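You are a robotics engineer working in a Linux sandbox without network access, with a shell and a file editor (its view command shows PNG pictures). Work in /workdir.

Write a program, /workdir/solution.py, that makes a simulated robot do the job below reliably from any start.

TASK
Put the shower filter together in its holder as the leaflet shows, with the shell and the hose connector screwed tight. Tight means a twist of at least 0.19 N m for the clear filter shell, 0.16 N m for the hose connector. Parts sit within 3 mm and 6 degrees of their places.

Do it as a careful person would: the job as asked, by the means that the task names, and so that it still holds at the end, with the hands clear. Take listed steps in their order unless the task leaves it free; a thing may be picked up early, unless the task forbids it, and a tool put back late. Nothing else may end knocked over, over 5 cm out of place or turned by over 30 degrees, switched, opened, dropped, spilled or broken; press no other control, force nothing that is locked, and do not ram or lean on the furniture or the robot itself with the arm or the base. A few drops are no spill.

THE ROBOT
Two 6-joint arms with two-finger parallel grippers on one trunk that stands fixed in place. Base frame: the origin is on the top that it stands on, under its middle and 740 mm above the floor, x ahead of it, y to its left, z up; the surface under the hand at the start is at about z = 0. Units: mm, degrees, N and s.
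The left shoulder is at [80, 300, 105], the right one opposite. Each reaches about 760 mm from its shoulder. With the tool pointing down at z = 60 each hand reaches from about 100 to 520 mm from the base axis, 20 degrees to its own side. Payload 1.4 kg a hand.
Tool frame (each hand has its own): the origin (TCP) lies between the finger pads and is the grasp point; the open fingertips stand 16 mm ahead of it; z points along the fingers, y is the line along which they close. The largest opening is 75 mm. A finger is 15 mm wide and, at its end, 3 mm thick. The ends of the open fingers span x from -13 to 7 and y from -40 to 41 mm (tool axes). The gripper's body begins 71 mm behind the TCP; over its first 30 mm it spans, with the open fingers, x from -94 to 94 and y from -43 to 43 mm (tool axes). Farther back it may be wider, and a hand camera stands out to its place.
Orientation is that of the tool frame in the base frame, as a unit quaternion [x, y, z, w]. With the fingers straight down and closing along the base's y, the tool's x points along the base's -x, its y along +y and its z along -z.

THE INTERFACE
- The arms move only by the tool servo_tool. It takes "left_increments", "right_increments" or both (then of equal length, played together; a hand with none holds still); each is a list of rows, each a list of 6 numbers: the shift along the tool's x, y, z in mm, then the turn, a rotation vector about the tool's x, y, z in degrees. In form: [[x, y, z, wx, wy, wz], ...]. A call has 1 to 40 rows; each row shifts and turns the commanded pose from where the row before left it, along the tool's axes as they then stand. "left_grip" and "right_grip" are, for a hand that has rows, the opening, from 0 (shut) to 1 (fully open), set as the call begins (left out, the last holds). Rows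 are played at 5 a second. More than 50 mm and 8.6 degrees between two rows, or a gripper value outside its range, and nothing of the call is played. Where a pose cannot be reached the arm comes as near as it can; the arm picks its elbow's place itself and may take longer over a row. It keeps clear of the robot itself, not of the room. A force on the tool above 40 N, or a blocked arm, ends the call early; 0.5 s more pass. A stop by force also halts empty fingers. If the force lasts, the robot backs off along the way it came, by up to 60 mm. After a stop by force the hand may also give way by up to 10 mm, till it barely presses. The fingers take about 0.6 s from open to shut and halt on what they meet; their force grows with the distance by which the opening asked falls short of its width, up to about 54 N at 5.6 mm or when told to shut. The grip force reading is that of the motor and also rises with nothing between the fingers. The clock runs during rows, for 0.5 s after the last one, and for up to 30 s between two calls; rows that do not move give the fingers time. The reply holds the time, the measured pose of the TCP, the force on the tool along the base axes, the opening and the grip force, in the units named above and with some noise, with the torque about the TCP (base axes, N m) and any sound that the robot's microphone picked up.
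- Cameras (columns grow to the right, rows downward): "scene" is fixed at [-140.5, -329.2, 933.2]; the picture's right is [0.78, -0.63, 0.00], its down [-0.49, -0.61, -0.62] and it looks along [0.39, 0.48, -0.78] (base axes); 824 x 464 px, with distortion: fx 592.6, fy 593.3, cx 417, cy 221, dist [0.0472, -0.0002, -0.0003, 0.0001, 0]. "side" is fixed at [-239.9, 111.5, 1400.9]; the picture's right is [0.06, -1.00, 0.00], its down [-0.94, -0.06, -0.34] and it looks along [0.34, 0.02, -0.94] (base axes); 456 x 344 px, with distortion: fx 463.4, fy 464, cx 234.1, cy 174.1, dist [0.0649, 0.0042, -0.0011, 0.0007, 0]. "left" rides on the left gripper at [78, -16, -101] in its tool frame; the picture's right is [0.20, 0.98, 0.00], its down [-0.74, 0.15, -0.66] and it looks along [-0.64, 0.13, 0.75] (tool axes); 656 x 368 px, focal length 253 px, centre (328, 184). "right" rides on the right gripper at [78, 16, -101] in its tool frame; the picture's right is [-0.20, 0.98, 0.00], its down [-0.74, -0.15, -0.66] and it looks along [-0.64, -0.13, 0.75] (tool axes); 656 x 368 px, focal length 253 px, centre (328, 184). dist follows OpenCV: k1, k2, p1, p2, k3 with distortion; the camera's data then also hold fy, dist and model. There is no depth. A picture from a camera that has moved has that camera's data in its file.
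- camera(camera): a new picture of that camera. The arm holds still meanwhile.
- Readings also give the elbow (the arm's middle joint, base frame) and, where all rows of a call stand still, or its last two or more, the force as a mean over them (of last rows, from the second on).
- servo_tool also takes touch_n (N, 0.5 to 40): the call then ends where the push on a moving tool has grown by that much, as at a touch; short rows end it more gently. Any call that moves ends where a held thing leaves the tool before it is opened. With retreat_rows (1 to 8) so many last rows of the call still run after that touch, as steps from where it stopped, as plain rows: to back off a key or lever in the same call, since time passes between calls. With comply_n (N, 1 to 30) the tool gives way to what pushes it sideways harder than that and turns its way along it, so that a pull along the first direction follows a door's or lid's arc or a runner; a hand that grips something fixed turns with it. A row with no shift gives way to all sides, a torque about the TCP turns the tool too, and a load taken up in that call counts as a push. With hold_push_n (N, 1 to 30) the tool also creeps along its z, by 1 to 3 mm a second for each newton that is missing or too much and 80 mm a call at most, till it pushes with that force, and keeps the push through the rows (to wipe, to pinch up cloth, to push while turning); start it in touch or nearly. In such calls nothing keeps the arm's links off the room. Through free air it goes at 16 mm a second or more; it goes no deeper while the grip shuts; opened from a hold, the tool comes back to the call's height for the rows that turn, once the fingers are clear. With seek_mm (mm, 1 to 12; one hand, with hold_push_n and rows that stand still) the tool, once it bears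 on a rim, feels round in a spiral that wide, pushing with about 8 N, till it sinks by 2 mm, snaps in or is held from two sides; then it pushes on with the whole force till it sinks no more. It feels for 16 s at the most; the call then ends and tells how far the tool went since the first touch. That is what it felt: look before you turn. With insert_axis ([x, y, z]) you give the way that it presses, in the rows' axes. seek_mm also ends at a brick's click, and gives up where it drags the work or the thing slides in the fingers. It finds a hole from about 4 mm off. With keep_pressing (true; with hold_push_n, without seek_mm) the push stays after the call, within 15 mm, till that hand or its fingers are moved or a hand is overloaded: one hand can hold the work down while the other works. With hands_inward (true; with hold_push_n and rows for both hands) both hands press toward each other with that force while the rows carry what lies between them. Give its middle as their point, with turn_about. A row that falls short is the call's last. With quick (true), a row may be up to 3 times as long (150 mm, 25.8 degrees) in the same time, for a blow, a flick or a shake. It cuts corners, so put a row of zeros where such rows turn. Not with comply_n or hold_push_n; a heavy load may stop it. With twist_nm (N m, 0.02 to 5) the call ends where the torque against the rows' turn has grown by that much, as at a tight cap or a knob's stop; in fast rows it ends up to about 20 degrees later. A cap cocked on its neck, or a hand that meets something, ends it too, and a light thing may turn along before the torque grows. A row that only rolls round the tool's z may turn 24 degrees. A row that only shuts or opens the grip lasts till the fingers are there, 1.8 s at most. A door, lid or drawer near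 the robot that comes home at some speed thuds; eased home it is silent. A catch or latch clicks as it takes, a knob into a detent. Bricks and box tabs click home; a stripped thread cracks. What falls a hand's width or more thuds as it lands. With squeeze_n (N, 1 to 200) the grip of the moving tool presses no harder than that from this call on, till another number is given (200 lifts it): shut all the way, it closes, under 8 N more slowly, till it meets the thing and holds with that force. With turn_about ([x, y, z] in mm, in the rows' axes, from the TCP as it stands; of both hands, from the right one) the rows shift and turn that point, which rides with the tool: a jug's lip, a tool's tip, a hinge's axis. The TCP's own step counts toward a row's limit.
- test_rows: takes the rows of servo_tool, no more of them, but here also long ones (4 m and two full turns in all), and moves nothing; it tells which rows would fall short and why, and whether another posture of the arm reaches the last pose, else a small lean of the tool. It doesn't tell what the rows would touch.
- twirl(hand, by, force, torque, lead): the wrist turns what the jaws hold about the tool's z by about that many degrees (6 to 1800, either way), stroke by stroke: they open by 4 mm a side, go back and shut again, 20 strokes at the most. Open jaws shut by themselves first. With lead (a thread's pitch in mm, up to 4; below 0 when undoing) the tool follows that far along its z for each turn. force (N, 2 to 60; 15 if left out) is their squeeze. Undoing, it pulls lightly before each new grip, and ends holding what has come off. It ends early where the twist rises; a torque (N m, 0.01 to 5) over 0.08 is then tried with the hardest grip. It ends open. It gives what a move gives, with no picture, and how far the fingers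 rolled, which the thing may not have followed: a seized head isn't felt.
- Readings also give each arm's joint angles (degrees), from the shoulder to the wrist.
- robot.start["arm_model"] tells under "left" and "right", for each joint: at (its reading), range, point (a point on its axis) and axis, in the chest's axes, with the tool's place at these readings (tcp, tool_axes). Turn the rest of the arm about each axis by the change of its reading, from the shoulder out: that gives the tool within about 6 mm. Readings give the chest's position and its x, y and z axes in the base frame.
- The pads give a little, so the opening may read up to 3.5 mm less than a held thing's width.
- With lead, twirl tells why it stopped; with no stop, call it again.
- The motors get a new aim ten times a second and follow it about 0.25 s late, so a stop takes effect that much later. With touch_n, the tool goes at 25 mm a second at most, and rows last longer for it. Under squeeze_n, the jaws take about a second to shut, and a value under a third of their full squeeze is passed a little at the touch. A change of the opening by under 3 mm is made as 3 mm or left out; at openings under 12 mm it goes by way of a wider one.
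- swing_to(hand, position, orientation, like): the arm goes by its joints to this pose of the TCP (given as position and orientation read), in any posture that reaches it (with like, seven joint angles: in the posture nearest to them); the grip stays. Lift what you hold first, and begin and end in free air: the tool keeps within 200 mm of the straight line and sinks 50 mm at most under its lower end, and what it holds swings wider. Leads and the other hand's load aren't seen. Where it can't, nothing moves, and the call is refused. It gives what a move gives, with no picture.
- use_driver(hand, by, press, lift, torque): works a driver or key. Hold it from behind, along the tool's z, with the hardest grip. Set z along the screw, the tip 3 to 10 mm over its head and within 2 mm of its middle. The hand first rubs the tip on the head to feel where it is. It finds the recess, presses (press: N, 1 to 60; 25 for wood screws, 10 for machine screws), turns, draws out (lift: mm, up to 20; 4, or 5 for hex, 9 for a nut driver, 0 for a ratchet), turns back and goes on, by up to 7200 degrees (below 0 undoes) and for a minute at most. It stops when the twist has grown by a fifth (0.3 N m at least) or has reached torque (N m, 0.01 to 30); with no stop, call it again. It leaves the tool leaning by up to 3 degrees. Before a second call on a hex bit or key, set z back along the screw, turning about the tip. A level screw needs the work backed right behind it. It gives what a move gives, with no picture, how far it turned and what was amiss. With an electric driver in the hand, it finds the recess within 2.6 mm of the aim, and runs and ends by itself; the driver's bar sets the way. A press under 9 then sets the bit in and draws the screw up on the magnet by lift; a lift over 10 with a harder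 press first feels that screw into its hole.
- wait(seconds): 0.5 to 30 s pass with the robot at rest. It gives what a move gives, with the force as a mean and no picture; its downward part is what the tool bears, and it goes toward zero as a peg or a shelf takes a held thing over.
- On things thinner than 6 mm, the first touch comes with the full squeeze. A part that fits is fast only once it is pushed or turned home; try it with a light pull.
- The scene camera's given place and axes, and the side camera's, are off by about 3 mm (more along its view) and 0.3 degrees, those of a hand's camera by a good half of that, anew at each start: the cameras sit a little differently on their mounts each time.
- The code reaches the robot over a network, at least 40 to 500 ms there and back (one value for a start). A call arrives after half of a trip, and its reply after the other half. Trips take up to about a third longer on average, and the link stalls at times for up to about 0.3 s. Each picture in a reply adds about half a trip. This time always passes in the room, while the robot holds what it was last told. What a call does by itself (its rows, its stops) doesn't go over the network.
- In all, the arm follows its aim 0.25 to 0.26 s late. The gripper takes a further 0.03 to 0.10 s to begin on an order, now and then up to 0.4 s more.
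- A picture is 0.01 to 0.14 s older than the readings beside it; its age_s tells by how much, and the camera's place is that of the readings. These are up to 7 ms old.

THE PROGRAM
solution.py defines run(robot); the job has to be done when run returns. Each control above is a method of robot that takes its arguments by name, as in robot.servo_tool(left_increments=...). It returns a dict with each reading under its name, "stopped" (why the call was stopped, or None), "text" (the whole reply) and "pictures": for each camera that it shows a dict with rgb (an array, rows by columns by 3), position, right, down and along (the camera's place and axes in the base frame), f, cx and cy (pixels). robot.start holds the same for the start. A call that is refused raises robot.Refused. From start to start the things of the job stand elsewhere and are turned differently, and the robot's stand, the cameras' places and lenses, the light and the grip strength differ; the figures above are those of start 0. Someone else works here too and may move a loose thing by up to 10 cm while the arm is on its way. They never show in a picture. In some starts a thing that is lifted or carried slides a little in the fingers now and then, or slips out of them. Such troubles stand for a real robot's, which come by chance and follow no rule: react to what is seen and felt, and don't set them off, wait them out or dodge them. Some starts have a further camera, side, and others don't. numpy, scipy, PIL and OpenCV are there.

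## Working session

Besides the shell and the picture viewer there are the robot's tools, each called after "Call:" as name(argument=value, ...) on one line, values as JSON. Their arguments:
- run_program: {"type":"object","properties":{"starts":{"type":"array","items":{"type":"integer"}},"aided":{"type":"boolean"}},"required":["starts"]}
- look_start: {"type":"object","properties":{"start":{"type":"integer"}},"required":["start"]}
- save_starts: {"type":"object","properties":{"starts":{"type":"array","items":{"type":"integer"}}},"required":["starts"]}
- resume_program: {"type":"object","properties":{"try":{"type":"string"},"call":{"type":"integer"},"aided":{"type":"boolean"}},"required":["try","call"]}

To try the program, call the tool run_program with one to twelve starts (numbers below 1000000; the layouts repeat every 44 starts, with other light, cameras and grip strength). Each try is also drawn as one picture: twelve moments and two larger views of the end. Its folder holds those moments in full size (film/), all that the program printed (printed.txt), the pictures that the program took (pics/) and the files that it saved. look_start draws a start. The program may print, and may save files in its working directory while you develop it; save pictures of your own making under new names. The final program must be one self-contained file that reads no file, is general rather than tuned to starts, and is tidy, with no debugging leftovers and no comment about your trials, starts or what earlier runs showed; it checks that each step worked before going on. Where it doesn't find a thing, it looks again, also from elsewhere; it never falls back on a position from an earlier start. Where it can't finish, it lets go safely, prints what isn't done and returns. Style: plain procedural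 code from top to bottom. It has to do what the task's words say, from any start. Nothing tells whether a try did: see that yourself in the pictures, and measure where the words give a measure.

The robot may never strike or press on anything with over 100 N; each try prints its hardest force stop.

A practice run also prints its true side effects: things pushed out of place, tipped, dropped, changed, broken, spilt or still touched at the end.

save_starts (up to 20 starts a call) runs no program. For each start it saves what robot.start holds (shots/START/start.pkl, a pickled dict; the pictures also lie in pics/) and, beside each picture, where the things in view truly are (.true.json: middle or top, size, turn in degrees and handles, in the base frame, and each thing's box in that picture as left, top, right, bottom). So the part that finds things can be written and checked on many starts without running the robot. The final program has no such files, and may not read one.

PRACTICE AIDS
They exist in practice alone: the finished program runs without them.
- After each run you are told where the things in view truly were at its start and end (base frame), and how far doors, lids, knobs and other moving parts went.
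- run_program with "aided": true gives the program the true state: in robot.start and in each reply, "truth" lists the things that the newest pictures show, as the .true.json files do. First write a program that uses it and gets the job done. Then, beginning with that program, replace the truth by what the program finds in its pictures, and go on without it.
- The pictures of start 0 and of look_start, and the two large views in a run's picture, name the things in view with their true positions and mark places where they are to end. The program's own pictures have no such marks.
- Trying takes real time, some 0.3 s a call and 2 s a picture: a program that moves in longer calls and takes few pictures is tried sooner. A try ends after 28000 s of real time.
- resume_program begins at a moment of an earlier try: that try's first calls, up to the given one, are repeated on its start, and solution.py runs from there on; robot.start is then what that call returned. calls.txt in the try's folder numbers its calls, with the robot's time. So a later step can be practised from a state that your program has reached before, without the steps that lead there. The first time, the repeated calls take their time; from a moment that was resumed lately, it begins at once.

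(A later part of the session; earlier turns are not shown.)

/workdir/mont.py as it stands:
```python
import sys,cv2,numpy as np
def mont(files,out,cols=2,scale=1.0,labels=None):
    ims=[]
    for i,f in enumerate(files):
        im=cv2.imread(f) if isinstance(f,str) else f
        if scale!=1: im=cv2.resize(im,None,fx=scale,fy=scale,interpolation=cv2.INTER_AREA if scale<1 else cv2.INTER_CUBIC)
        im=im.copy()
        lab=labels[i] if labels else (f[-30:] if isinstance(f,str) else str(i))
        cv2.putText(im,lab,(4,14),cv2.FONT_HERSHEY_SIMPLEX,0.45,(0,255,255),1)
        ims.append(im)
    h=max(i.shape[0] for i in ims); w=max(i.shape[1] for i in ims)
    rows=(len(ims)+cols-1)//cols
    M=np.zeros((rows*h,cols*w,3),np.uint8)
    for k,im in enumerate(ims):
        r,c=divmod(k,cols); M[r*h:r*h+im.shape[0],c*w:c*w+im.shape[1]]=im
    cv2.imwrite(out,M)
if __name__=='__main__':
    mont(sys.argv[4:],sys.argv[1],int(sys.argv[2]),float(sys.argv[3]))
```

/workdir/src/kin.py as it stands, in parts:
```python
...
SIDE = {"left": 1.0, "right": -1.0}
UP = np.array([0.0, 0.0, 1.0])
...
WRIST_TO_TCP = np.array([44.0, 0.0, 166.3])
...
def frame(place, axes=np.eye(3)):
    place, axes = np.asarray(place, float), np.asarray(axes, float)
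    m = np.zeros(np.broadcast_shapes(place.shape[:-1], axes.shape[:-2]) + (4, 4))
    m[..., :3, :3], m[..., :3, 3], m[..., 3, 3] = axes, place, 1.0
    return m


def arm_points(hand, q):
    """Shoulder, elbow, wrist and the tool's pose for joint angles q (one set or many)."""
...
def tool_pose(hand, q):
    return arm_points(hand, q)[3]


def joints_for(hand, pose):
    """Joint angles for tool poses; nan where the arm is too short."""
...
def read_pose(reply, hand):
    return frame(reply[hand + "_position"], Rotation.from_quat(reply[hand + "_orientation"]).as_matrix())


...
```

View /workdir/v/a.png

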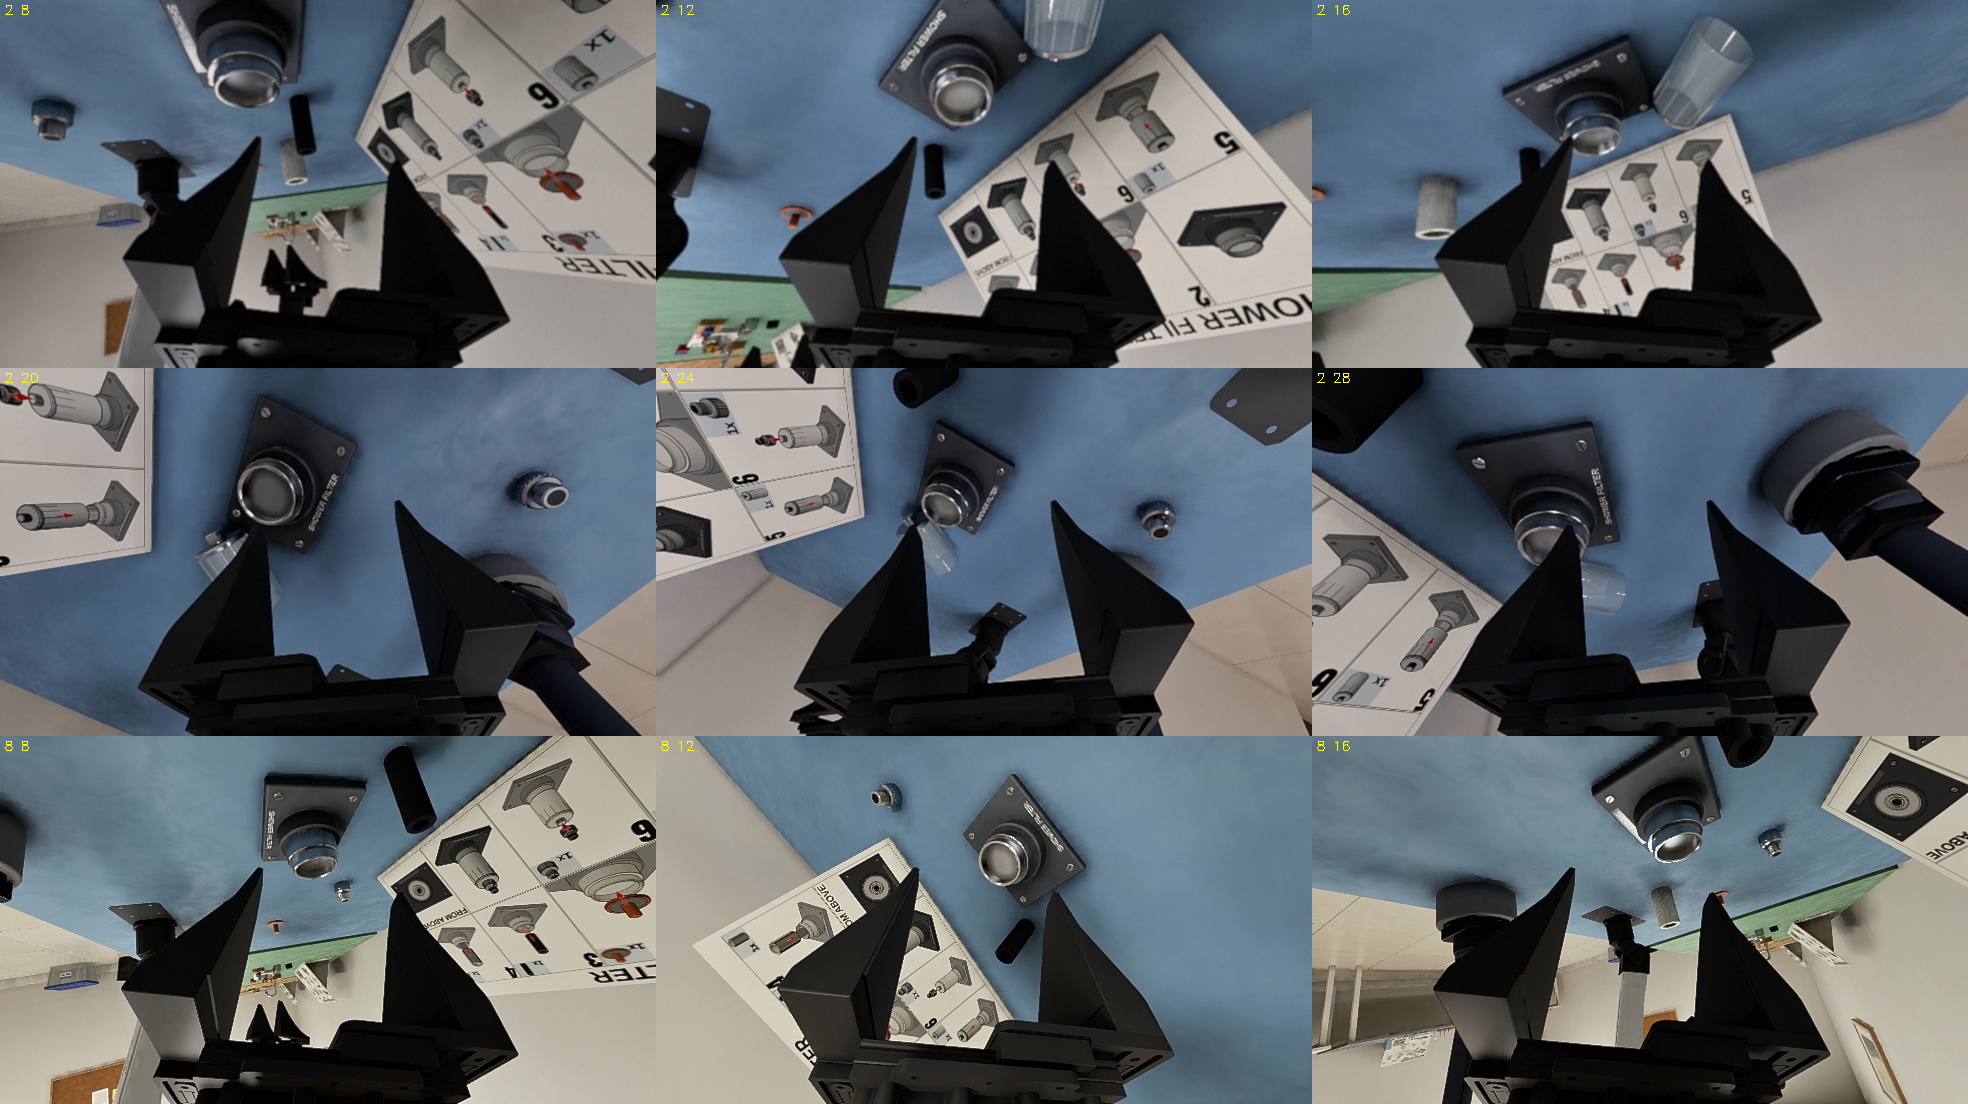

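```bash
cd /workdir; cat > src/vis0.py <<'E'
from scipy.ndimage import map_coordinates
inv = np.linalg.inv

def apply(pose, points):
    return points @ np.swapaxes(pose[..., :3, :3], -1, -2) + pose[..., None, :3, 3]

def nudge(x):
    return frame(x[:3], Rotation.from_rotvec(x[3:6], degrees=True).as_matrix())

def make_view(pic):
    image = cv2.cvtColor(np.ascontiguousarray(pic["rgb"]), cv2.COLOR_RGB2YCrCb).astype(np.float32)
    lens = np.array([[pic["f"], 0, pic["cx"]], [0, pic.get("fy", pic["f"]), pic["cy"]], [0, 0, 1]])
    if "dist" in pic:
        image = cv2.undistort(image, lens, np.asarray(pic["dist"], float))
    lum = 110 * np.log(image[..., :1] + 40)
    soft = cv2.GaussianBlur(np.dstack([lum, 1.5 * image[..., 1:]]), (0, 0), 0.7)
    gx, gy = cv2.Sobel(soft, -1, 1, 0, scale=0.125), cv2.Sobel(soft, -1, 0, 1, scale=0.125)
    axes = Rotation.from_matrix(np.array([pic["right"], pic["down"], pic["along"]]).T).as_matrix()
    return dict(lens=lens, pose=frame(pic["position"], axes), grad=np.dstack([gx, gy]), rgb=pic["rgb"],
                free=np.ones(image.shape[:2], np.uint8))

def pixels(view, points):
    return points[..., :2] / np.maximum(points[..., 2:], 1.0) * np.diag(view["lens"])[:2] + view["lens"][:2, 2] + PIXEL_OFFSET
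PIXEL_OFFSET = -0.5

def blocked(points, eye, solids):
    d = eye - points
    a = np.maximum((d[:, :2] ** 2).sum(1), 1e-9)
    b = (points[:, :2] * d[:, :2]).sum(1) / a
    c = (points[:, :2] ** 2).sum(1)
    dz = np.where(np.abs(d[:, 2]) < 1e-6, 1e-6, d[:, 2])
    hit = np.zeros(len(points), bool)
    for r, z0, z1 in solids:
        root = b * b - (c - (r - 0.3) ** 2) / a
        half = np.sqrt(np.maximum(root, 0))
        t0, t1 = (z0 + 0.2 - points[:, 2]) / dz, (z1 - 0.2 - points[:, 2]) / dz
        hit |= np.maximum(np.maximum(-b - half, np.minimum(t0, t1)), 0) < np.minimum(np.minimum(-b + half, np.maximum(t0, t1)), 1)
    return hit

def contour(shape, eye, step, cull=None):
    P, T, K = [], [], []
    def line(a, b, n, k):
        P.append(a + np.outer((np.arange(n) + 0.5) / n, b - a)); T.append(np.tile((b - a) / np.linalg.norm(b - a), (n, 1))); K.extend([k]*n)
    for i,(x, y, z, r, n) in enumerate(shape.get("rings", [])):
        a = np.linspace(0, 2 * np.pi, n, endpoint=False)
        P.append(np.stack([x + r * np.cos(a), y + r * np.sin(a), np.full(n, z)], 1)); T.append(np.stack([-np.sin(a), np.cos(a), 0 * a], 1)); K.extend([i]*n)
    for i,(r, z0, z1, n) in enumerate(shape.get("walls", [])):
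        spread = np.arccos(min(r / max(np.hypot(*eye[:2]), 1e-6), 1.0))
        for a in np.arctan2(eye[1], eye[0]) + np.array([spread, -spread]):
            line(np.array([r * np.cos(a), r * np.sin(a), z0]), np.array([r * np.cos(a), r * np.sin(a), z1]), n, 100+i)
    for i,(a,b,n) in enumerate(shape.get("lines", [])):
        line(np.array(a,float),np.array(b,float),n,200+i)
    P, T, K = np.vstack(P), np.vstack(T), np.array(K)
    if cull is None:
        cull = ~blocked(P, eye, shape["solids"])
        if "plate" in shape:
            w,l,h=shape["plate"]
            onx=np.abs(P[:,0])>w-.01; ony=np.abs(P[:,1])>l-.01
            facing=(onx&(np.sign(P[:,0])*eye[0]>w))|(ony&(np.sign(P[:,1])*eye[1]>l))
            cull&=(K<200)|np.where(P[:,2]<1,facing,True)
    return P[cull], T[cull], K[cull], cull

def traced(view, pose, shape):
    P, T, K, cull = contour(shape, inv(pose)[:3, 3], 0)
    C = apply(pose, P)
    uv = pixels(view, C)
    t = pixels(view, apply(pose, P + 0.2 * T)) - uv
    n = np.stack([-t[:, 1], t[:, 0]], 1) / np.maximum(np.linalg.norm(t, axis=1, keepdims=True), 1e-9)
    h, w = view["free"].shape
    ok = (C[:, 2] > 20) & (uv[:, 0] > 2) & (uv[:, 0] < w - 3) & (uv[:, 1] > 2) & (uv[:, 1] < h - 3)
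    ok[ok] = view["free"][uv[ok, 1].round().astype(int), uv[ok, 0].round().astype(int)] > 0
    cull = cull.copy(); cull[cull] = ok
    return P[ok], uv[ok], n[ok], K[ok], cull

def strength(view, uv, n, offsets):
    t = n[:, ::-1] * [1, -1]
    total = 0
    for side in (-1.0, 0.0, 1.0):
        at = (uv[:, None] + offsets[None, :, None] * n[:, None] + side * t[:, None]).astype(np.float32)
        total = total + np.dstack([cv2.remap(np.ascontiguousarray(view["grad"][..., k:k + 3]), at[..., 0], at[..., 1], cv2.INTER_CUBIC) for k in (0, 3)]) / 3
    across = total[..., :3] * n[:, None, :1] + total[..., 3:] * n[:, None, 1:]
    along = total[..., :3] * t[:, None, :1] + total[..., 3:] * t[:, None, 1:]
    return np.sqrt(np.maximum((across ** 2).sum(-1) - 1.5 * (along ** 2).sum(-1), 0))

def nearest_edges(view, uv, n, reach):
    offsets = np.arange(-np.ceil(reach * 2) - 1, np.ceil(reach * 2) + 2) * 0.5
    s = strength(view, uv, n, offsets)
    mid = s[:, 1:-1]
    peak = (mid >= s[:, :-2]) & (mid > s[:, 2:])
    merit = peak * mid / (mid + 6.0) * np.exp(-0.5 * (offsets[1:-1] / (0.7 * reach)) ** 2)
    k, i = merit.argmax(1) + 1, np.arange(len(uv))
    a, b, c = s[i, k - 1], s[i, k], s[i, k + 1]
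    shift = offsets[k] + 0.25 * np.clip((a - c) / np.minimum(a - 2 * b + c, -1e-6), -1, 1)
    return shift, (merit.max(1) > 0) * b / (b + 6.0)

def response_maps(view, spread):
    g = view["grad"]
    xx, xy, yy = (g[..., :3] ** 2).sum(-1), (g[..., :3] * g[..., 3:]).sum(-1), (g[..., 3:] ** 2).sum(-1)
    maps = []
    for a in np.arange(12) * np.pi / 12:
        e = (xx - yy) * np.cos(2 * a) + 2 * xy * np.sin(2 * a) - 0.6 * (xx + yy)
        e = np.sqrt(np.maximum(e, 0) / 0.4)
        e = (e / (e + 8)).astype(np.float32)
        e = cv2.GaussianBlur(cv2.dilate(e, np.ones((spread, spread), np.uint8)), (0, 0), spread / 3)
        maps.append(e * view["free"] + 0.15 * (1 - view["free"]))
    return np.array(maps)

def slide(view, pose, shape, reach, turns=(0,), scales=(1,), keep=3):
    maps = np.pad(response_maps(view, 3), ((0, 0), (reach, reach), (reach, reach)), constant_values=0.15)
    found = []
    ray = pose[:3, 3] / np.linalg.norm(pose[:3, 3])
    for a in turns:
        for s in scales:
            trial = frame([0, 0, 0], Rotation.from_rotvec(ray * a, degrees=True).as_matrix()) @ pose
            trial[:3, 3] *= s
            _, uv, n, _, _ = traced(view, trial, shape)
            bins = np.round(np.arctan2(n[:, 1], n[:, 0]) / np.pi * 12).astype(int) % 12
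            total = np.zeros((2 * reach + 1, 2 * reach + 1), np.float32)
            for (u, v), b in zip(uv.round().astype(int), bins):
                total += maps[b, v:v + 2 * reach + 1, u:u + 2 * reach + 1]
            v, u = np.unravel_index(total.argmax(), total.shape)
            if not len(uv): continue
            c = uv.mean(0)
            r0, r1 = (inv(view["lens"]) @ np.append(p, 1) for p in (c, c + [u - reach, v - reach]))
            swing = np.cross(r0, r1) / np.linalg.norm(r0) / np.linalg.norm(r1)
            found.append((total.max() / len(uv), frame([0, 0, 0], Rotation.from_rotvec(swing).as_matrix()) @ trial))
    found.sort(key=lambda f: -f[0])
    return [f[1] for f in found[:keep]]

def refine(items, sigma, reaches=(5, 4, 3, 2, 2, 1.5, 1.5), x=None):
    """items: (view, x -> (shape, pose in camera))"""
    sigma = np.asarray(sigma, float)
    x = np.zeros(len(sigma)) if x is None else x.copy()
    for reach in reaches:
        H, g = np.diag(sigma ** -2), -x / sigma ** 2
        sup=[]
        for view, model, idx in items:
            shape, pose = model(x)
            P, uv, n, K, cull = traced(view, pose, shape)
            if len(P) < 5: continue
            shift, w = nearest_edges(view, uv, n, reach)
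            w = w / (1 + (shift / (0.4 * reach)) ** 2) ** 2
            sup.append(w)
            J = np.zeros((len(P), len(idx)))
            for j,k in enumerate(idx):
                y = x.copy(); y[k] += 0.01
                s2, p2 = model(y)
                P2 = P if s2 is shape else contour(s2, inv(pose)[:3, 3], 0, cull)[0]
                J[:, j] = ((pixels(view, apply(p2, P2)) - uv) * n).sum(1) / 0.01
            H[np.ix_(idx,idx)] += J.T @ (J * w[:, None]); g[idx] += J.T @ (w * shift)
        x += np.linalg.solve(H, g)
    return x, H, (np.concatenate(sup).mean() if sup else 0)

def draw(view, pairs, scale=4, pad=15, box=None):
    uvs=[traced(view,p,s)[1] for s,p in pairs]
    al=np.vstack(uvs)
    h,w=view['free'].shape
    if box is None:
        if not len(al): al=np.array([[0,0],[50,50]])
        lo=np.maximum(al.min(0)-pad,0).astype(int); hi=np.minimum(al.max(0)+pad,[w,h]).astype(int)
    else: lo,hi=np.array(box[:2]),np.array(box[2:])
    if scale>20: scale=scale/max(hi-lo)
    im=cv2.resize(np.ascontiguousarray(view['rgb'][lo[1]:hi[1],lo[0]:hi[0],::-1]),None,fx=scale,fy=scale,interpolation=cv2.INTER_CUBIC)
    for k,uv in enumerate(uvs):
        for p in (uv-lo+.5)*scale-.5: cv2.circle(im,(int(round(p[0])),int(round(p[1]))),1,[(0,0,255),(0,255,0),(0,255,255),(255,0,255),(255,255,0)][k%5],-1)
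    return im

FINGERS_RIGHT=[[(260,153),(248,170),(160,285),(140,320),(195,368),(510,368),(505,320),(540,258),(440,175),(400,128),(391,132),(424,300),(330,306),(322,283),(280,283),(272,170)]]
def mask_hand(view,hand):
    p=np.array(FINGERS_RIGHT[0])
    if hand=='left': p=p*[-1,1]+[655,0]
    m=np.zeros_like(view['free']); cv2.fillPoly(m,[p.astype(np.int32)],1)
    view['free']=1-cv2.dilate(m,np.ones((13,13),np.uint8))
E
cat > cal1.py <<'E'
from dev import *
exec(open('src/kin.py').read()); exec(open('src/vis0.py').read())
HOLD={0:(245,140),2:(250,-15),8:(303,-20),13:(305,40)}
def holder(g):
    w,l,h,sx,sy,sr,sz,rc,zc,rb,zb,rn,zn,ri=g
    rings=[(0,0,h,rc,30),(0,0,zc,rc,40),(0,0,zb,rb,40),(0,0,zn,rn,40),(0,0,zn,ri,40)]+[(a*sx,b*sy,sz,sr,8) for a in(-1,1) for b in(-1,1)]
    c=[(w,l),(w,-l),(-w,-l),(-w,l)]
    lines=[]
    for i in range(4):
        a,b=np.array(c[i]),np.array(c[(i+1)%4]); a,b=a+(b-a)*.04,b+(a-b)*.04
        lines+=[((*a,z),(*b,z),20) for z in (0,h)]
    return dict(rings=rings,lines=lines,walls=[(rc,h,zc,3),(rb,zc,zb,4),(rn,zb,zn,3)],solids=[(rc,h,zc),(rb,zc,zb),(rn,zb,zn)],plate=(w,l,h))
G0=np.array([50,65,10,38,53,3.5,11,35,26,29,48,26,60,22.5])
if __name__=='__main__':
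  ims=[]
  for s in (8,):
    L=pickle.load(open(f'runs/005_start{s}/log.pkl','rb'))
    for i,e in enumerate(L):
        if 'hand' in e and 'pic' in e and i%2==0:
            v=make_view(e['pic']); mask_hand(v,e['hand'])
            sh=holder(G0)
            P=inv(v['pose'])@frame([*HOLD[s],0])
            best=None
            for c in slide(v,P,sh,45,(-4,0,4),(.94,1,1.06)):
                x,H,sup=refine([(v,lambda x:(sh,c@nudge(x)),list(range(6)))],[10,10,10,3,3,3])
                if best is None or sup>best[0]: best=(sup,c@nudge(x))
            print(s,i,best[0],(v['pose']@best[1])[:3,3],Rot.from_matrix((v['pose']@best[1])[:3,:3]).as_rotvec(degrees=True))
            ims.append(draw(v,[(sh,best[1])],480))
  mont(ims,'v/a.png',4)
E
time python3 cal1.py
```

```text
8 6 0.3713471971552121 [295.86  -8.69  -6.68] [ 2.11  0.27 -0.96]
8 8 0.391231103455084 [310.25 -10.17  -3.58] [ 0.74  0.43 -0.24]
8 10 0.3965374448138422 [309.66  -6.42  -3.65] [ 0.96 -0.24 -0.55]
8 12 0.4641485215378571 [308.57  -6.45  -4.82] [ 0.42 -0.14 -0.1 ]
8 14 0.3717475365469399 [307.94  -8.06  -0.23] [ 0.6  -0.35 -0.21]
8 16 0.35071999149799427 [303.14 -13.42  -3.24] [ 0.71  0.66 -1.11]
8 20 0.30681329454667056 [290.02 -18.65  -3.5 ] [-2.23  3.01  1.2 ]
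8 22 0.3662546090786731 [299.27 -17.37  -7.16] [-1.93  2.2   0.63]
8 24 0.20199893921315645 [307.89 -36.43  10.6 ] [-3.64  0.98 -2.09]
8 26 0.35376008494343314 [308.12 -28.18   0.71] [-2.68 -0.01  0.21]
8 28 0.30810380135206233 [301.55 -26.55 -10.31] [-3.07  2.16  0.59]
8 30 0.26658244789787466 [303.18 -27.53   3.19] [-3.39 -0.35  2.07]
real	0m3.794s
user	0m3.696s
sys	0m0.216s
```

View /workdir/v/a.png

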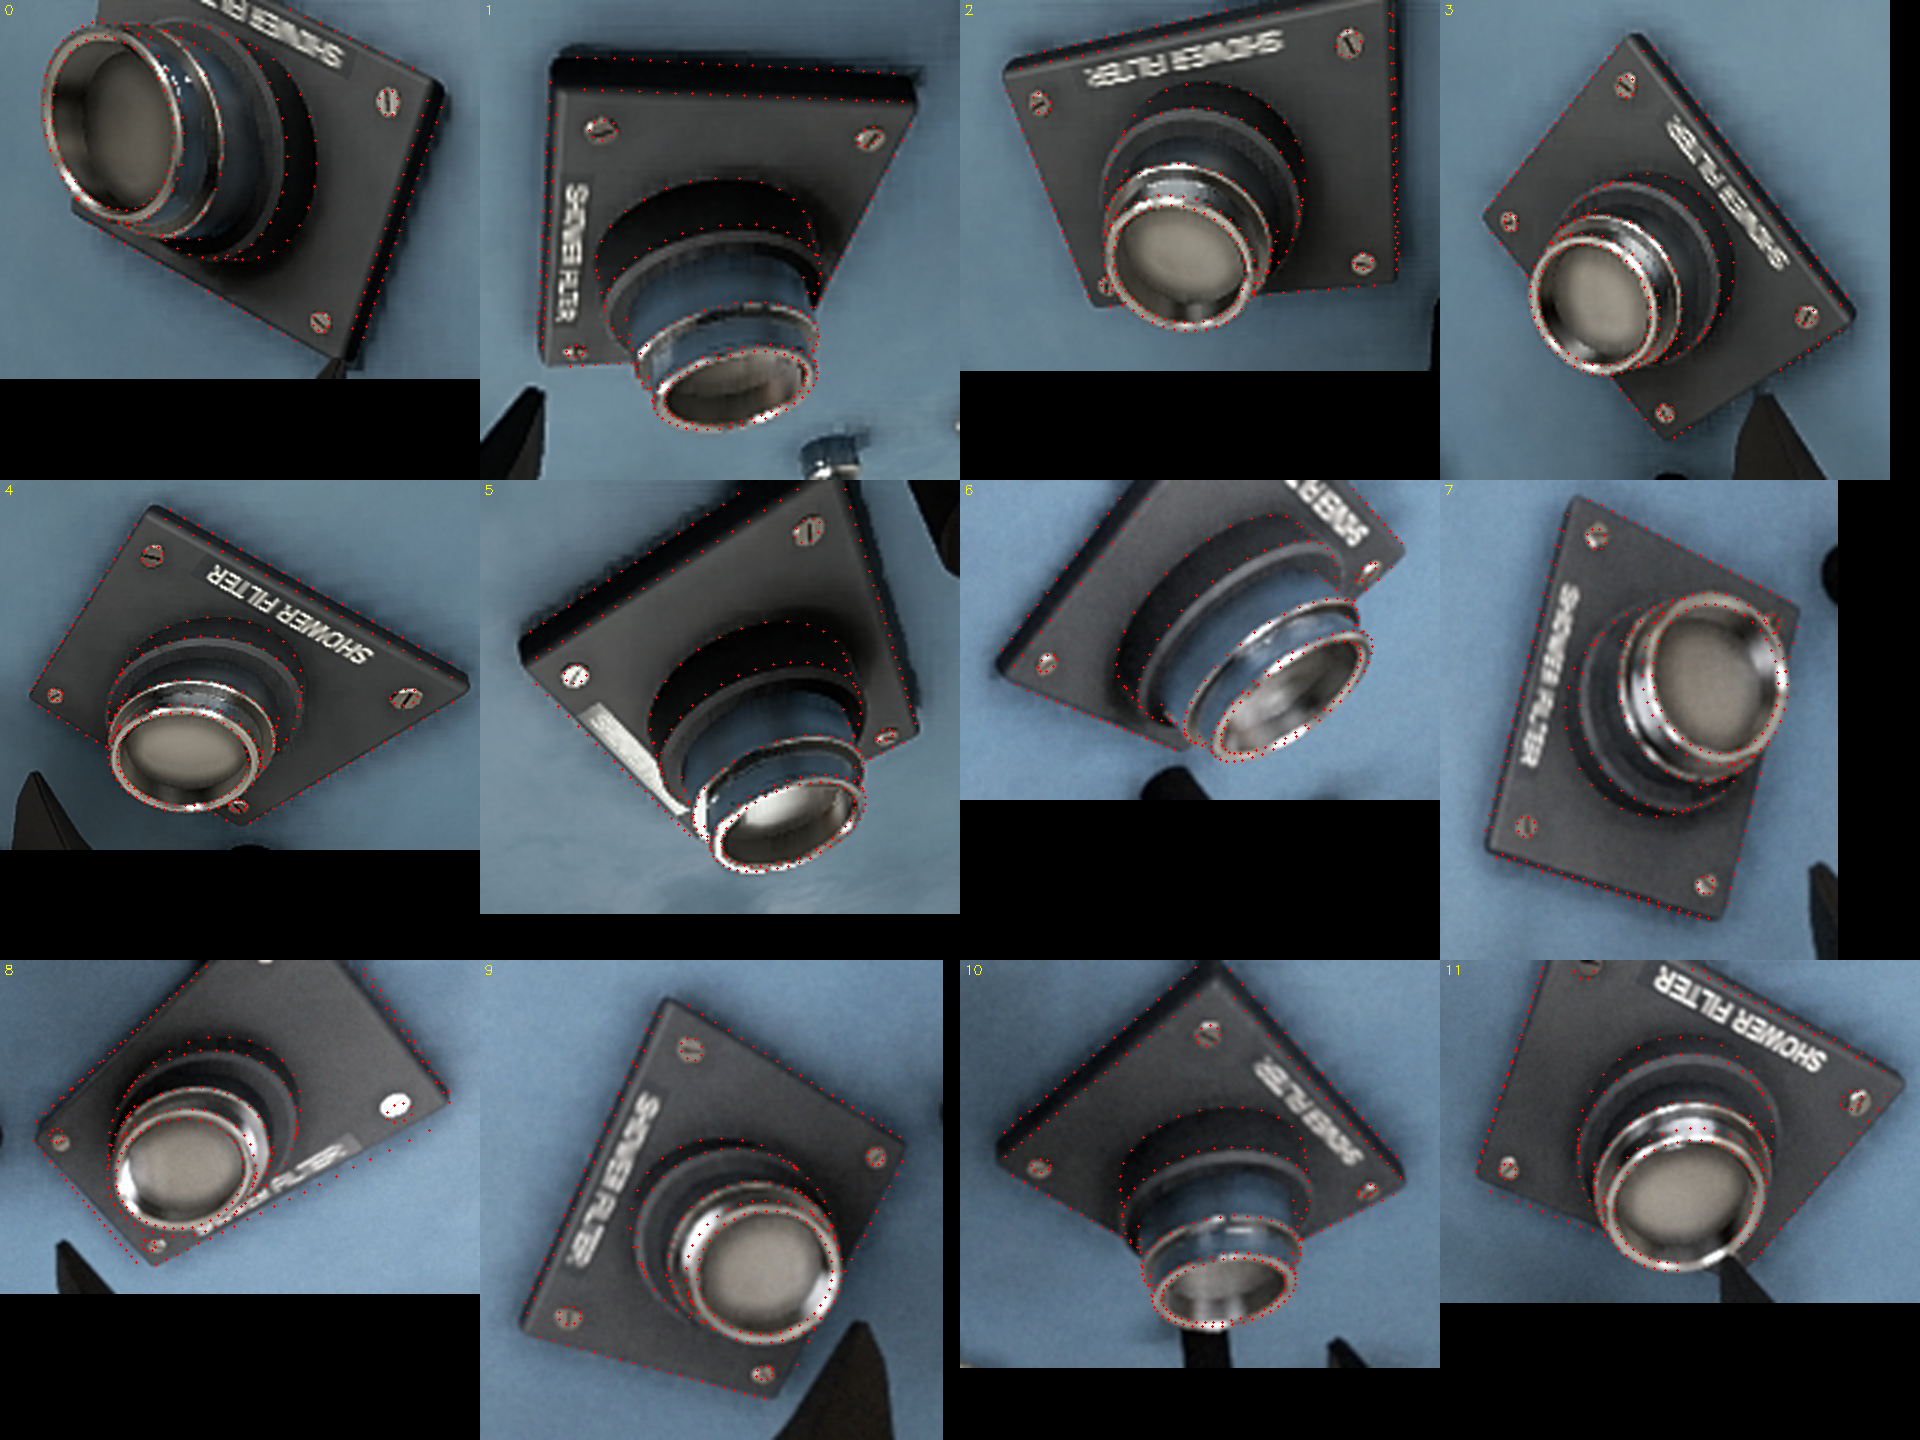

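```bash
cd /workdir; python3 - <<'E'
s=open('src/vis0.py').read()
a=s.index('def contour'); b=s.index('def response_maps')
s=s[:a]+'''def contour(shape, eye, step, cull=None):
    P, T, O, K = [], [], [], []
    def line(a, b, out, n, tone):
        P.append(a + np.outer((np.arange(n) + 0.5) / n, b - a)); T.append(np.tile((b - a) / np.linalg.norm(b - a), (n, 1))); O.append(np.tile(out,(n,1))); K.extend([tone]*n)
    for x, y, z, r, n, tone in shape.get("rings", []):
        a = np.linspace(0, 2 * np.pi, n, endpoint=False)
        o = np.stack([np.cos(a), np.sin(a), 0 * a], 1)
        P.append(r * o + [x, y, z]); T.append(np.cross(UP, o)); O.append(o); K.extend([tone]*n)
    for r, z0, z1, n, tone in shape.get("walls", []):
        spread = np.arccos(min(r / max(np.hypot(*eye[:2]), 1e-6), 1.0))
        for a in np.arctan2(eye[1], eye[0]) + np.array([spread, -spread]):
            o = np.array([np.cos(a), np.sin(a), 0])
            line(r * o + z0 * UP, r * o + z1 * UP, o, n, tone)
    if "plate" in shape:
        w,l,h,bev=shape["plate"]
        for o,half,length in (([1,0,0],w,l),([-1,0,0],w,l),([0,1,0],l,w),([0,-1,0],l,w)):
            o=np.array(o,float); t=np.cross(UP,o)*(length-4)
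            if o@eye>half+0.3*eye[2]:
                line(o*(half-bev)+(h-bev)*UP-t,o*(half-bev)+(h-bev)*UP+t,o,16,1)
                line(o*half-t,o*half+t,o,16,-1)
            elif o@eye>half:
                line(o*half-t,o*half+t,o,16,-1)
            else:
                line(o*(half-bev)+(h-bev)*UP-t,o*(half-bev)+(h-bev)*UP+t,o,32,-1)
    P, T, O, K = np.vstack(P), np.vstack(T), np.vstack(O), np.array(K)
    if cull is None:
        cull = ~blocked(P, eye, shape["solids"])
    return P[cull], T[cull], O[cull], K[cull], cull

def traced(view, pose, shape):
    P, T, O, K, cull = contour(shape, inv(pose)[:3, 3], 0)
    C = apply(pose, P)
    uv = pixels(view, C)
    t = pixels(view, apply(pose, P + 0.2 * T)) - uv
    n = np.stack([-t[:, 1], t[:, 0]], 1) / np.maximum(np.linalg.norm(t, axis=1, keepdims=True), 1e-9)
    n *= np.where(((pixels(view, apply(pose, P + 0.2 * O)) - uv) * n).sum(1, keepdims=True) < 0, -1, 1)
    h, w = view["free"].shape
    ok = (C[:, 2] > 20) & (uv[:, 0] > 2) & (uv[:, 0] < w - 3) & (uv[:, 1] > 2) & (uv[:, 1] < h - 3)
    ok[ok] = view["free"][uv[ok, 1].round().astype(int), uv[ok, 0].round().astype(int)] > 0
    cull = cull.copy(); cull[cull] = ok
    return P[ok], uv[ok], n[ok], K[ok], cull

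def strength(view, uv, n, tone, offsets):
    t = n[:, ::-1] * [1, -1]
    total = 0
    for side in (-1.0, 0.0, 1.0):
        at = (uv[:, None] + offsets[None, :, None] * n[:, None] + side * t[:, None]).astype(np.float32)
        total = total + np.dstack([cv2.remap(view[k], at[..., 0], at[..., 1], cv2.INTER_CUBIC) for k in ("gx", "gy")]) / 3
    across = total[..., :3] * n[:, None, :1] + total[..., 3:] * n[:, None, 1:]
    along = total[..., :3] * t[:, None, :1] + total[..., 3:] * t[:, None, 1:]
    across[..., 0] *= across[..., 0] * tone[:, None] <= 0
    return np.sqrt(np.maximum((across ** 2).sum(-1) - 1.5 * (along ** 2).sum(-1), 0))

def nearest_edges(view, uv, n, tone, reach):
    offsets = np.arange(-np.ceil(reach * 2) - 1, np.ceil(reach * 2) + 2) * 0.5
    s = strength(view, uv, n, tone, offsets)
    mid = s[:, 1:-1]
    peak = (mid >= s[:, :-2]) & (mid > s[:, 2:])
    merit = peak * mid / (mid + 6.0) * np.exp(-0.5 * (offsets[1:-1] / (0.7 * reach)) ** 2)
    k, i = merit.argmax(1) + 1, np.arange(len(uv))
    a, b, c = s[i, k - 1], s[i, k], s[i, k + 1]
    shift = offsets[k] + 0.25 * np.clip((a - c) / np.minimum(a - 2 * b + c, -1e-6), -1, 1)
    return shift, (merit.max(1) > 0) * b / (b + 6.0)

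'''+s[b:]
s=s.replace("grad=np.dstack([gx, gy])","gx=gx, gy=gy").replace('g = view["grad"]','g = np.dstack([view["gx"],view["gy"]])').replace("nearest_edges(view, uv, n, reach)\n            w","nearest_edges(view, uv, n, K, reach)\n            w")
open('src/vis0.py','w').write(s)
E
cat > cal1.py <<'E'
from dev import *
exec(open('src/kin.py').read()); exec(open('src/vis0.py').read())
HOLD={0:(245,140),2:(250,-15),8:(303,-20),13:(305,40)}
def holder(g):
    w,l,h,sx,sy,sr,sz,rc,zc,rb,zb,rn,zn,ri,bev,zf=g
    rings=[(0,0,h,rc,24,-1),(0,0,zc,rc,32,1),(0,0,zb,rb,32,1),(0,0,zn,rn,48,1),(0,0,zn,ri,48,-1)]+[(a*sx,b*sy,sz,sr,10,1) for a in(-1,1) for b in(-1,1)]
    return dict(rings=rings,walls=[(rc,h,zc,3,-1),(rb,zc,zb,4,0),(rn,zb,zn,3,0)],solids=[(rc,h,zc),(rb,zc,zb),(rn,zb,zn)],plate=(w,l,h,bev))
G0=np.array([50,65,10,38,53,3.5,11,35,26,29,48,26,60,22.5,0.3,45])
if __name__=='__main__':
  obs=[]
  G=G0
  for s in HOLD:
    L=pickle.load(open(f'runs/005_start{s}/log.pkl','rb'))
    for i,e in enumerate(L):
        if 'hand' in e and 'pic' in e:
            v=make_view(e['pic']); mask_hand(v,e['hand'])
            sh=holder(G)
            P=inv(v['pose'])@frame([*HOLD[s],0])
            best=None
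            for c in slide(v,P,sh,45,(-4,0,4),(.94,1,1.06),5):
                x,H,sup=refine([(v,lambda x:(sh,c@nudge(x)),list(range(6)))],[10,10,10,3,3,3])
                if best is None or sup>best[0]: best=(sup,c@nudge(x))
            obs.append(dict(s=s,i=i,v=v,P=best[1],sup=best[0],e=e))
  print(np.sort([o['sup'] for o in obs]))
  good=[o for o in obs if o['sup']>0.3]
  n=len(G)
  items=[(o['v'],(lambda x,k=k,o=o:(holder(G+x[:n]),o['P']@nudge(x[n+6*k:n+6*k+6]))),list(range(n))+list(range(n+6*k,n+6*k+6))) for k,o in enumerate(good)]
  sig=np.array([2.]*n+[10,10,10,3,3,3]*len(good)); sig[[3,4]]=[2,0.001]; sig[2]=.001
  x,H,sup=refine(items,sig,(3,2,2,1.5,1.5,1.5,1.5,1.5))
  print(G+x[:n],np.sqrt(np.diag(inv(H)))[:n],sup)
  for k,o in enumerate(good): o['P']=o['P']@nudge(x[n+6*k:n+6*k+6])
  pickle.dump([{k:v for k,v in o.items() if k!='v'} for o in good],open('cal1.pkl','wb'))
  mont([draw(o['v'],[(holder(G+x[:n]),o['P'])],600) for o in good[::16]],'v/a.png',3)
E
time python3 cal1.py
```

```text
[0.21 0.21 0.23 0.24 0.24 0.26 0.26 0.27 0.27 0.28 0.28 0.28 0.28 0.29 0.29 0.29 0.29 0.29 0.3  0.3  0.3  0.3  0.3  0.3  0.3  0.3  0.3  0.3  0.31 0.31 0.31 0.31 0.31 0.31 0.31 0.31 0.31 0.32 0.32
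 0.32 0.32 0.32 0.32 0.32 0.32 0.32 0.33 0.33 0.33 0.33 0.33 0.33 0.33 0.33 0.33 0.33 0.33 0.33 0.34 0.34 0.34 0.34 0.34 0.34 0.34 0.34 0.35 0.35 0.35 0.35 0.36 0.36 0.36 0.36 0.36 0.36 0.37 0.37
 0.37 0.37 0.37 0.37 0.38 0.38 0.38 0.38 0.38 0.38 0.39 0.4  0.4  0.41 0.41 0.43 0.44 0.44]
[49.77 64.75 10.   38.16 53.    4.16 12.04 35.54 27.87 29.2  47.68 25.28 59.74 22.06 -0.   45.  ] [0.08 0.09 0.   0.06 0.   0.03 0.13 0.06 0.13 0.04 0.15 0.03 0.13 0.04 0.07 2.  ] 0.42920760412206593
real	0m28.646s
user	0m26.824s
sys	0m1.734s
```

```bash
cd /workdir; cat > cal2.py <<'E'
from dev import *
exec(open('src/kin.py').read()); exec(open('src/vis0.py').read())
from scipy.optimize import least_squares
HOLD={0:(245,140),2:(250,-15),8:(303,-20),13:(305,40)}
obs=pickle.load(open('cal1.pkl','rb'))
def campose(p): return frame(p['position'],Rot.from_matrix(np.array([p['right'],p['down'],p['along']]).T).as_matrix())
def logm(M): return np.r_[M[:3,3],Rot.from_matrix(M[:3,:3]).as_rotvec(degrees=True)]
MOUNT={}
for h in SIDE:
    A=np.array([inv(read_pose(o['e']['reply'],h))@campose(o['e']['pic']) for o in obs if o['e']['hand']==h])
    MOUNT[h]=frame(A[:,:3,3].mean(0),Rot.from_matrix(A[:,:3,:3]).mean().as_matrix())
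    print(h,MOUNT[h][:3].round(4).tolist(),A[:,:3,3].std(0), logm(MOUNT[h]))
def torques(h,q):
    # gravity torques (Nm) by point masses
    def U(q):
        s,e,w,T=arm_points(h,q)
        c=T[:3,3]-T[:3,:3]@WRIST_TO_TCP
        return 9.81e-3*(1.47*(s[2]+e[2])/2+0.98*(e[2]+w[2])/2+0.47*(w[2]+c[2])/2+0.4*c[2]+0.7*(c+T[:3,:3]@[0,0,75])[2])
    return np.array([(U(q+np.eye(6)[j]*.01)-U(q))/np.radians(.01) for j in range(6)])
for o in obs:
    h=o['e']['hand']; o['q']=joints_for(h,campose(o['e']['pic'])@inv(MOUNT[h])); o['tau']=torques(h,o['q']); o['dir']=np.sign(o['e']['q1']-o['e']['q0'])
if __name__=='__main__':
 for s in HOLD:
  for h in SIDE:
    O=[o for o in obs if o['s']==s and o['e']['hand']==h]
    # joint-space error: true joints - read joints
    Hf=frame([*HOLD[s],0])
    def res(x,mode):
        r=[]
        for o in O:
            dq=x[:6]+(x[14:20]*o['tau'] if mode>0 else 0)+(x[20:26]*o['dir'] if mode>1 else 0)+(x[26:32]*np.tanh(o['tau']/0.1) if mode>2 else 0)
            C=tool_pose(h,o['q']+dq)@MOUNT[h]@nudge(x[6:12])
            Pm=inv(C)@frame([HOLD[s][0]+x[12],HOLD[s][1]+x[13],0])
            D=logm(frame([0,0,-40])@inv(Pm)@o['P']@frame([0,0,40]))
            r.append(D/[.7,.7,.7,.3,.3,.3])
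        return np.r_[np.ravel(r),x/np.array([3]*6+[2,2,2,.2,.2,.2]+[10,10]+[.5]*6+[.5]*6+[1]*6)]
    for mode in (0,1,2,3):
        f=least_squares(res,np.zeros(32),args=(mode,),loss='soft_l1')
        r=res(f.x,mode)[:6*len(O)].reshape(-1,6)*[.7,.7,.7,.3,.3,.3]
        print(s,h[0],len(O),mode,'rms',r.std(0),'off',f.x[:6].round(1),*([] if mode<1 else ['k',f.x[15:19]]),*([] if mode<2 else ['dir',f.x[20:26].round(1)]),*([] if mode<3 else ['play',f.x[27:31].round(1),'m',f.x[6:14].round(1)]))
E
python3 cal2.py | sed 's/  */ /g'
```

```text
left [[0.2037, -0.7382, -0.6431, 77.2234], [0.979, 0.1538, 0.1335, -16.3222], [0.0003, -0.6568, 0.7541, -101.6248]] [0.89 0.96 0.39] [ 77.22 -16.32 -101.62 -34.35 -27.97 74.65]
right [[-0.2027, -0.7387, -0.6429, 77.722], [0.9792, -0.1529, -0.133, 16.1878], [-0.0001, -0.6565, 0.7543, -101.5287]] [0.55 0.52 0.34] [ 77.72 16.19 -101.53 -29.5 -36.22 96.81]
0 l 10 0 rms [0.65 0.68 0.99 0.17 0.17 0.26] off [-0.5 -0.4 0.6 -1.7 1.6 0.5]
0 l 10 1 rms [0.52 0.71 1. 0.16 0.13 0.26] off [-0.4 -0.2 0.6 -1.8 1.7 0.4] k [ 0.03 0.02 -0.34 0.12]
0 l 10 2 rms [0.43 0.53 0.68 0.19 0.11 0.16] off [-0.4 -1.2 0.5 -1.9 1.6 0.5] k [-0.32 0.02 -0.38 -0.04] dir [-0.2 -0.3 -0. -0. -0. -0.1]
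0 l 10 3 rms [0.3 0.52 0.64 0.19 0.09 0.17] off [-0.2 -1.1 0.7 -2. 1.6 0.2] k [-0.28 0.07 -0.09 0.11] dir [-0.2 -0.3 -0.1 -0. -0. -0.1] play [ 0.1 -0.1 -0.3 -0.2] m [ 0.5 -2.1 -0.9 0. -0.1 -0.1 12.9 1.8]
0 r 10 0 rms [1.14 1.1 1.31 0.15 0.21 0.18] off [-0.2 0.5 0.7 -0.3 -0.6 -0.1]
0 r 10 1 rms [0.81 0.92 0.88 0.14 0.18 0.18] off [ 0.4 -1.7 -2.7 -0.5 -0.8 -0.6] k [-0.15 -0.8 -0.08 -0.21]
0 r 10 2 rms [0.47 0.66 0.89 0.13 0.18 0.12] off [ 0.3 -0.4 -2.8 -0.5 -0.7 -0.5] k [-0.09 -0.69 -0.02 -0.37] dir [-0.1 -0. -0. -0. -0. -0.1]
0 r 10 3 rms [0.44 0.55 0.87 0.13 0.22 0.1 ] off [ 0.2 -0.6 -2.5 -0.6 -0.6 -0.5] k [-0.1 -0.66 -0.01 -0.04] dir [-0.1 -0.1 -0. -0. 0.1 -0.1] play [ 0.1 0.2 -0.4 -0.2] m [-0.4 -0.5 -4.1 -0.2 0.2 0.1 6.1 -0.3]
2 l 5 0 rms [0.26 0.34 1.6 0.09 0.25 0.1 ] off [ 0.3 0.2 0.1 0.2 -1. 6. ]
2 l 5 1 rms [0.34 0.3 1.37 0.1 0.23 0.1 ] off [ 0.3 -0.2 -1.6 0.2 -1. 5.9] k [-0.05 -0.34 -0.02 -0.09]
2 l 5 2 rms [0.17 0.21 1.32 0.09 0.24 0.08] off [ 0.5 0.1 -1.2 -0. -1.1 5.8] k [-0.01 -0.28 -0.11 -0.05] dir [-0. 0.1 0.1 0. 0. -0.1]
2 l 5 3 rms [0.15 0.19 1.32 0.08 0.25 0.07] off [ 0.5 0. -1.1 0. -1.1 5.8] k [-0.02 -0.29 -0.11 -0.01] dir [-0. 0.1 0.1 0. 0. -0.1] play [-0. 0.1 -0. -0.1] m [-1.3 -1.9 -3.3 0. -0. 0. 2.8 -2.3]
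2 r 9 0 rms [1.25 0.45 1.87 0.27 0.46 0.31] off [ 0.9 0.2 1.5 1.5 -2.2 1.3]
2 r 9 1 rms [0.94 0.44 1.55 0.28 0.51 0.31] off [ 0.9 -0.6 3.5 1.3 -2.2 1.3] k [-0.1 0.36 -0.95 -0.69]
2 r 9 2 rms [0.59 0.81 1.33 0.25 0.42 0.17] off [ 0.3 0.7 2.3 1.6 -2.1 1.8] k [ 0.11 0.23 -0.71 -0.18] dir [-0.3 0.3 -0.1 -0.1 -0.1 -0. ]
2 r 9 3 rms [0.54 0.67 1.37 0.29 0.4 0.17] off [ 0.4 0.4 1.8 1.8 -2. 1.7] k [ 0.08 0.18 -0.44 0.11] dir [-0.3 0.3 -0.1 -0.1 -0.1 0. ] play [-0. -0.2 -0.2 -0.2] m [ 1.6 -1.2 -0.7 -0.1 -0. -0.1 -9.7 1.2]
8 l 12 0 rms [1.66 0.89 0.82 0.18 0.17 0.16] off [ 0.9 0.3 0.4 -1.3 -1. -0.1]
8 l 12 1 rms [0.97 0.81 0.77 0.17 0.2 0.15] off [ 0.7 0.2 -2.2 -0.9 -0.9 0.1] k [-0.03 -0.34 -0.49 -0.13]
8 l 12 2 rms [0.64 0.57 0.67 0.16 0.2 0.1 ] off [ 0.6 0.1 -1.7 -1. -0.8 0.2] k [-0.06 -0.24 -0.63 -0.07] dir [-0.1 -0.1 -0. 0. -0.1 -0. ]
8 l 12 3 rms [0.39 0.49 0.67 0.15 0.22 0.1 ] off [ 0.6 0.1 -1.5 -1.1 -0.8 0.2] k [-0.06 -0.25 -0.31 -0.12] dir [-0.1 -0.1 -0. 0. -0.1 -0. ] play [-0. 0.2 -0.3 0. ] m [-2.2 -0.5 -1.5 -0. -0.1 -0. 6.8 6.9]
8 r 11 0 rms [1.48 0.97 1.08 0.19 0.25 0.22] off [-1.3 0.2 0.3 -3.5 1.7 -0.2]
8 r 11 1 rms [1.18 0.97 1.17 0.17 0.22 0.22] off [-1.2 0.1 -0.6 -3.7 1.6 -0.3] k [-0.03 -0.18 -0.17 0.59]
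8 r 11 2 rms [1.01 0.74 1.01 0.19 0.16 0.15] off [-1.2 0.4 -0.9 -3.4 1.6 -0.4] k [-0.04 -0.14 -0.03 0.51] dir [-0.1 -0.1 0.1 -0.1 -0. 0. ]
8 r 11 3 rms [1.03 0.79 1. 0.17 0.17 0.16] off [-1.2 0.4 -0.8 -3.3 1.6 -0.4] k [-0.04 -0.14 -0.06 0.23] dir [-0.1 -0.1 0.1 -0.1 -0. 0. ] play [-0. 0.1 0.2 0.1] m [-0.2 -0.3 4.4 -0.1 -0.2 -0.1 17.6 10.3]
13 l 9 0 rms [1.1 1.17 0.94 0.18 0.16 0.22] off [ 0.2 0.4 1.2 1.7 1.4 -3.2]
13 l 9 1 rms [0.93 0.7 0.76 0.16 0.19 0.21] off [ 0.5 0.3 -1.3 1.4 1.5 -3.5] k [-0.02 -0.4 -0.83 0.02]
13 l 9 2 rms [0.46 0.51 0.55 0.17 0.12 0.13] off [-0. 0.7 -1.9 1.4 1.7 -2.9] k [-0.01 -0.46 -0.67 0.01] dir [-0.2 -0.1 0. 0.1 0. -0.2]
13 l 9 3 rms [0.45 0.51 0.55 0.17 0.13 0.13] off [-0. 0.6 -1.8 1.3 1.7 -2.9] k [-0.01 -0.47 -0.66 0.03] dir [-0.1 -0.1 0. 0.1 0.1 -0.2] play [-0.1 0.2 -0.2 -0. ] m [-1.1 0.1 -3.3 -0.1 -0.1 -0. -8.3 2.8]
13 r 7 0 rms [0.78 1.11 0.64 0.18 0.17 0.15] off [-0.6 0.2 1.8 2.7 0.3 1.5]
13 r 7 1 rms [0.69 0.84 0.74 0.18 0.2 0.15] off [-0.5 0.3 1.4 2.8 0.2 1.4] k [ 0.01 0.03 -0.58 -0.27]
13 r 7 2 rms [0.64 0.69 0.37 0.14 0.22 0.11] off [-0.4 0.1 0.9 2.8 0.2 1.3] k [-0.05 -0.03 -0.59 -0.43] dir [-0.1 -0.2 -0. -0. -0. -0.1]
13 r 7 3 rms [0.46 0.72 0.3 0.13 0.28 0.08] off [-0.5 -0.3 0.8 2.7 0.3 1.4] k [-0.09 -0.04 -0.64 -0.07] dir [-0.2 -0.2 -0. -0.1 -0. -0.1] play [ 0. -0.1 -0.3 -0.4] m [ 1.4 -0.1 -0.8 -0.3 -0. -0.1 -17.7 -1. ]
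```

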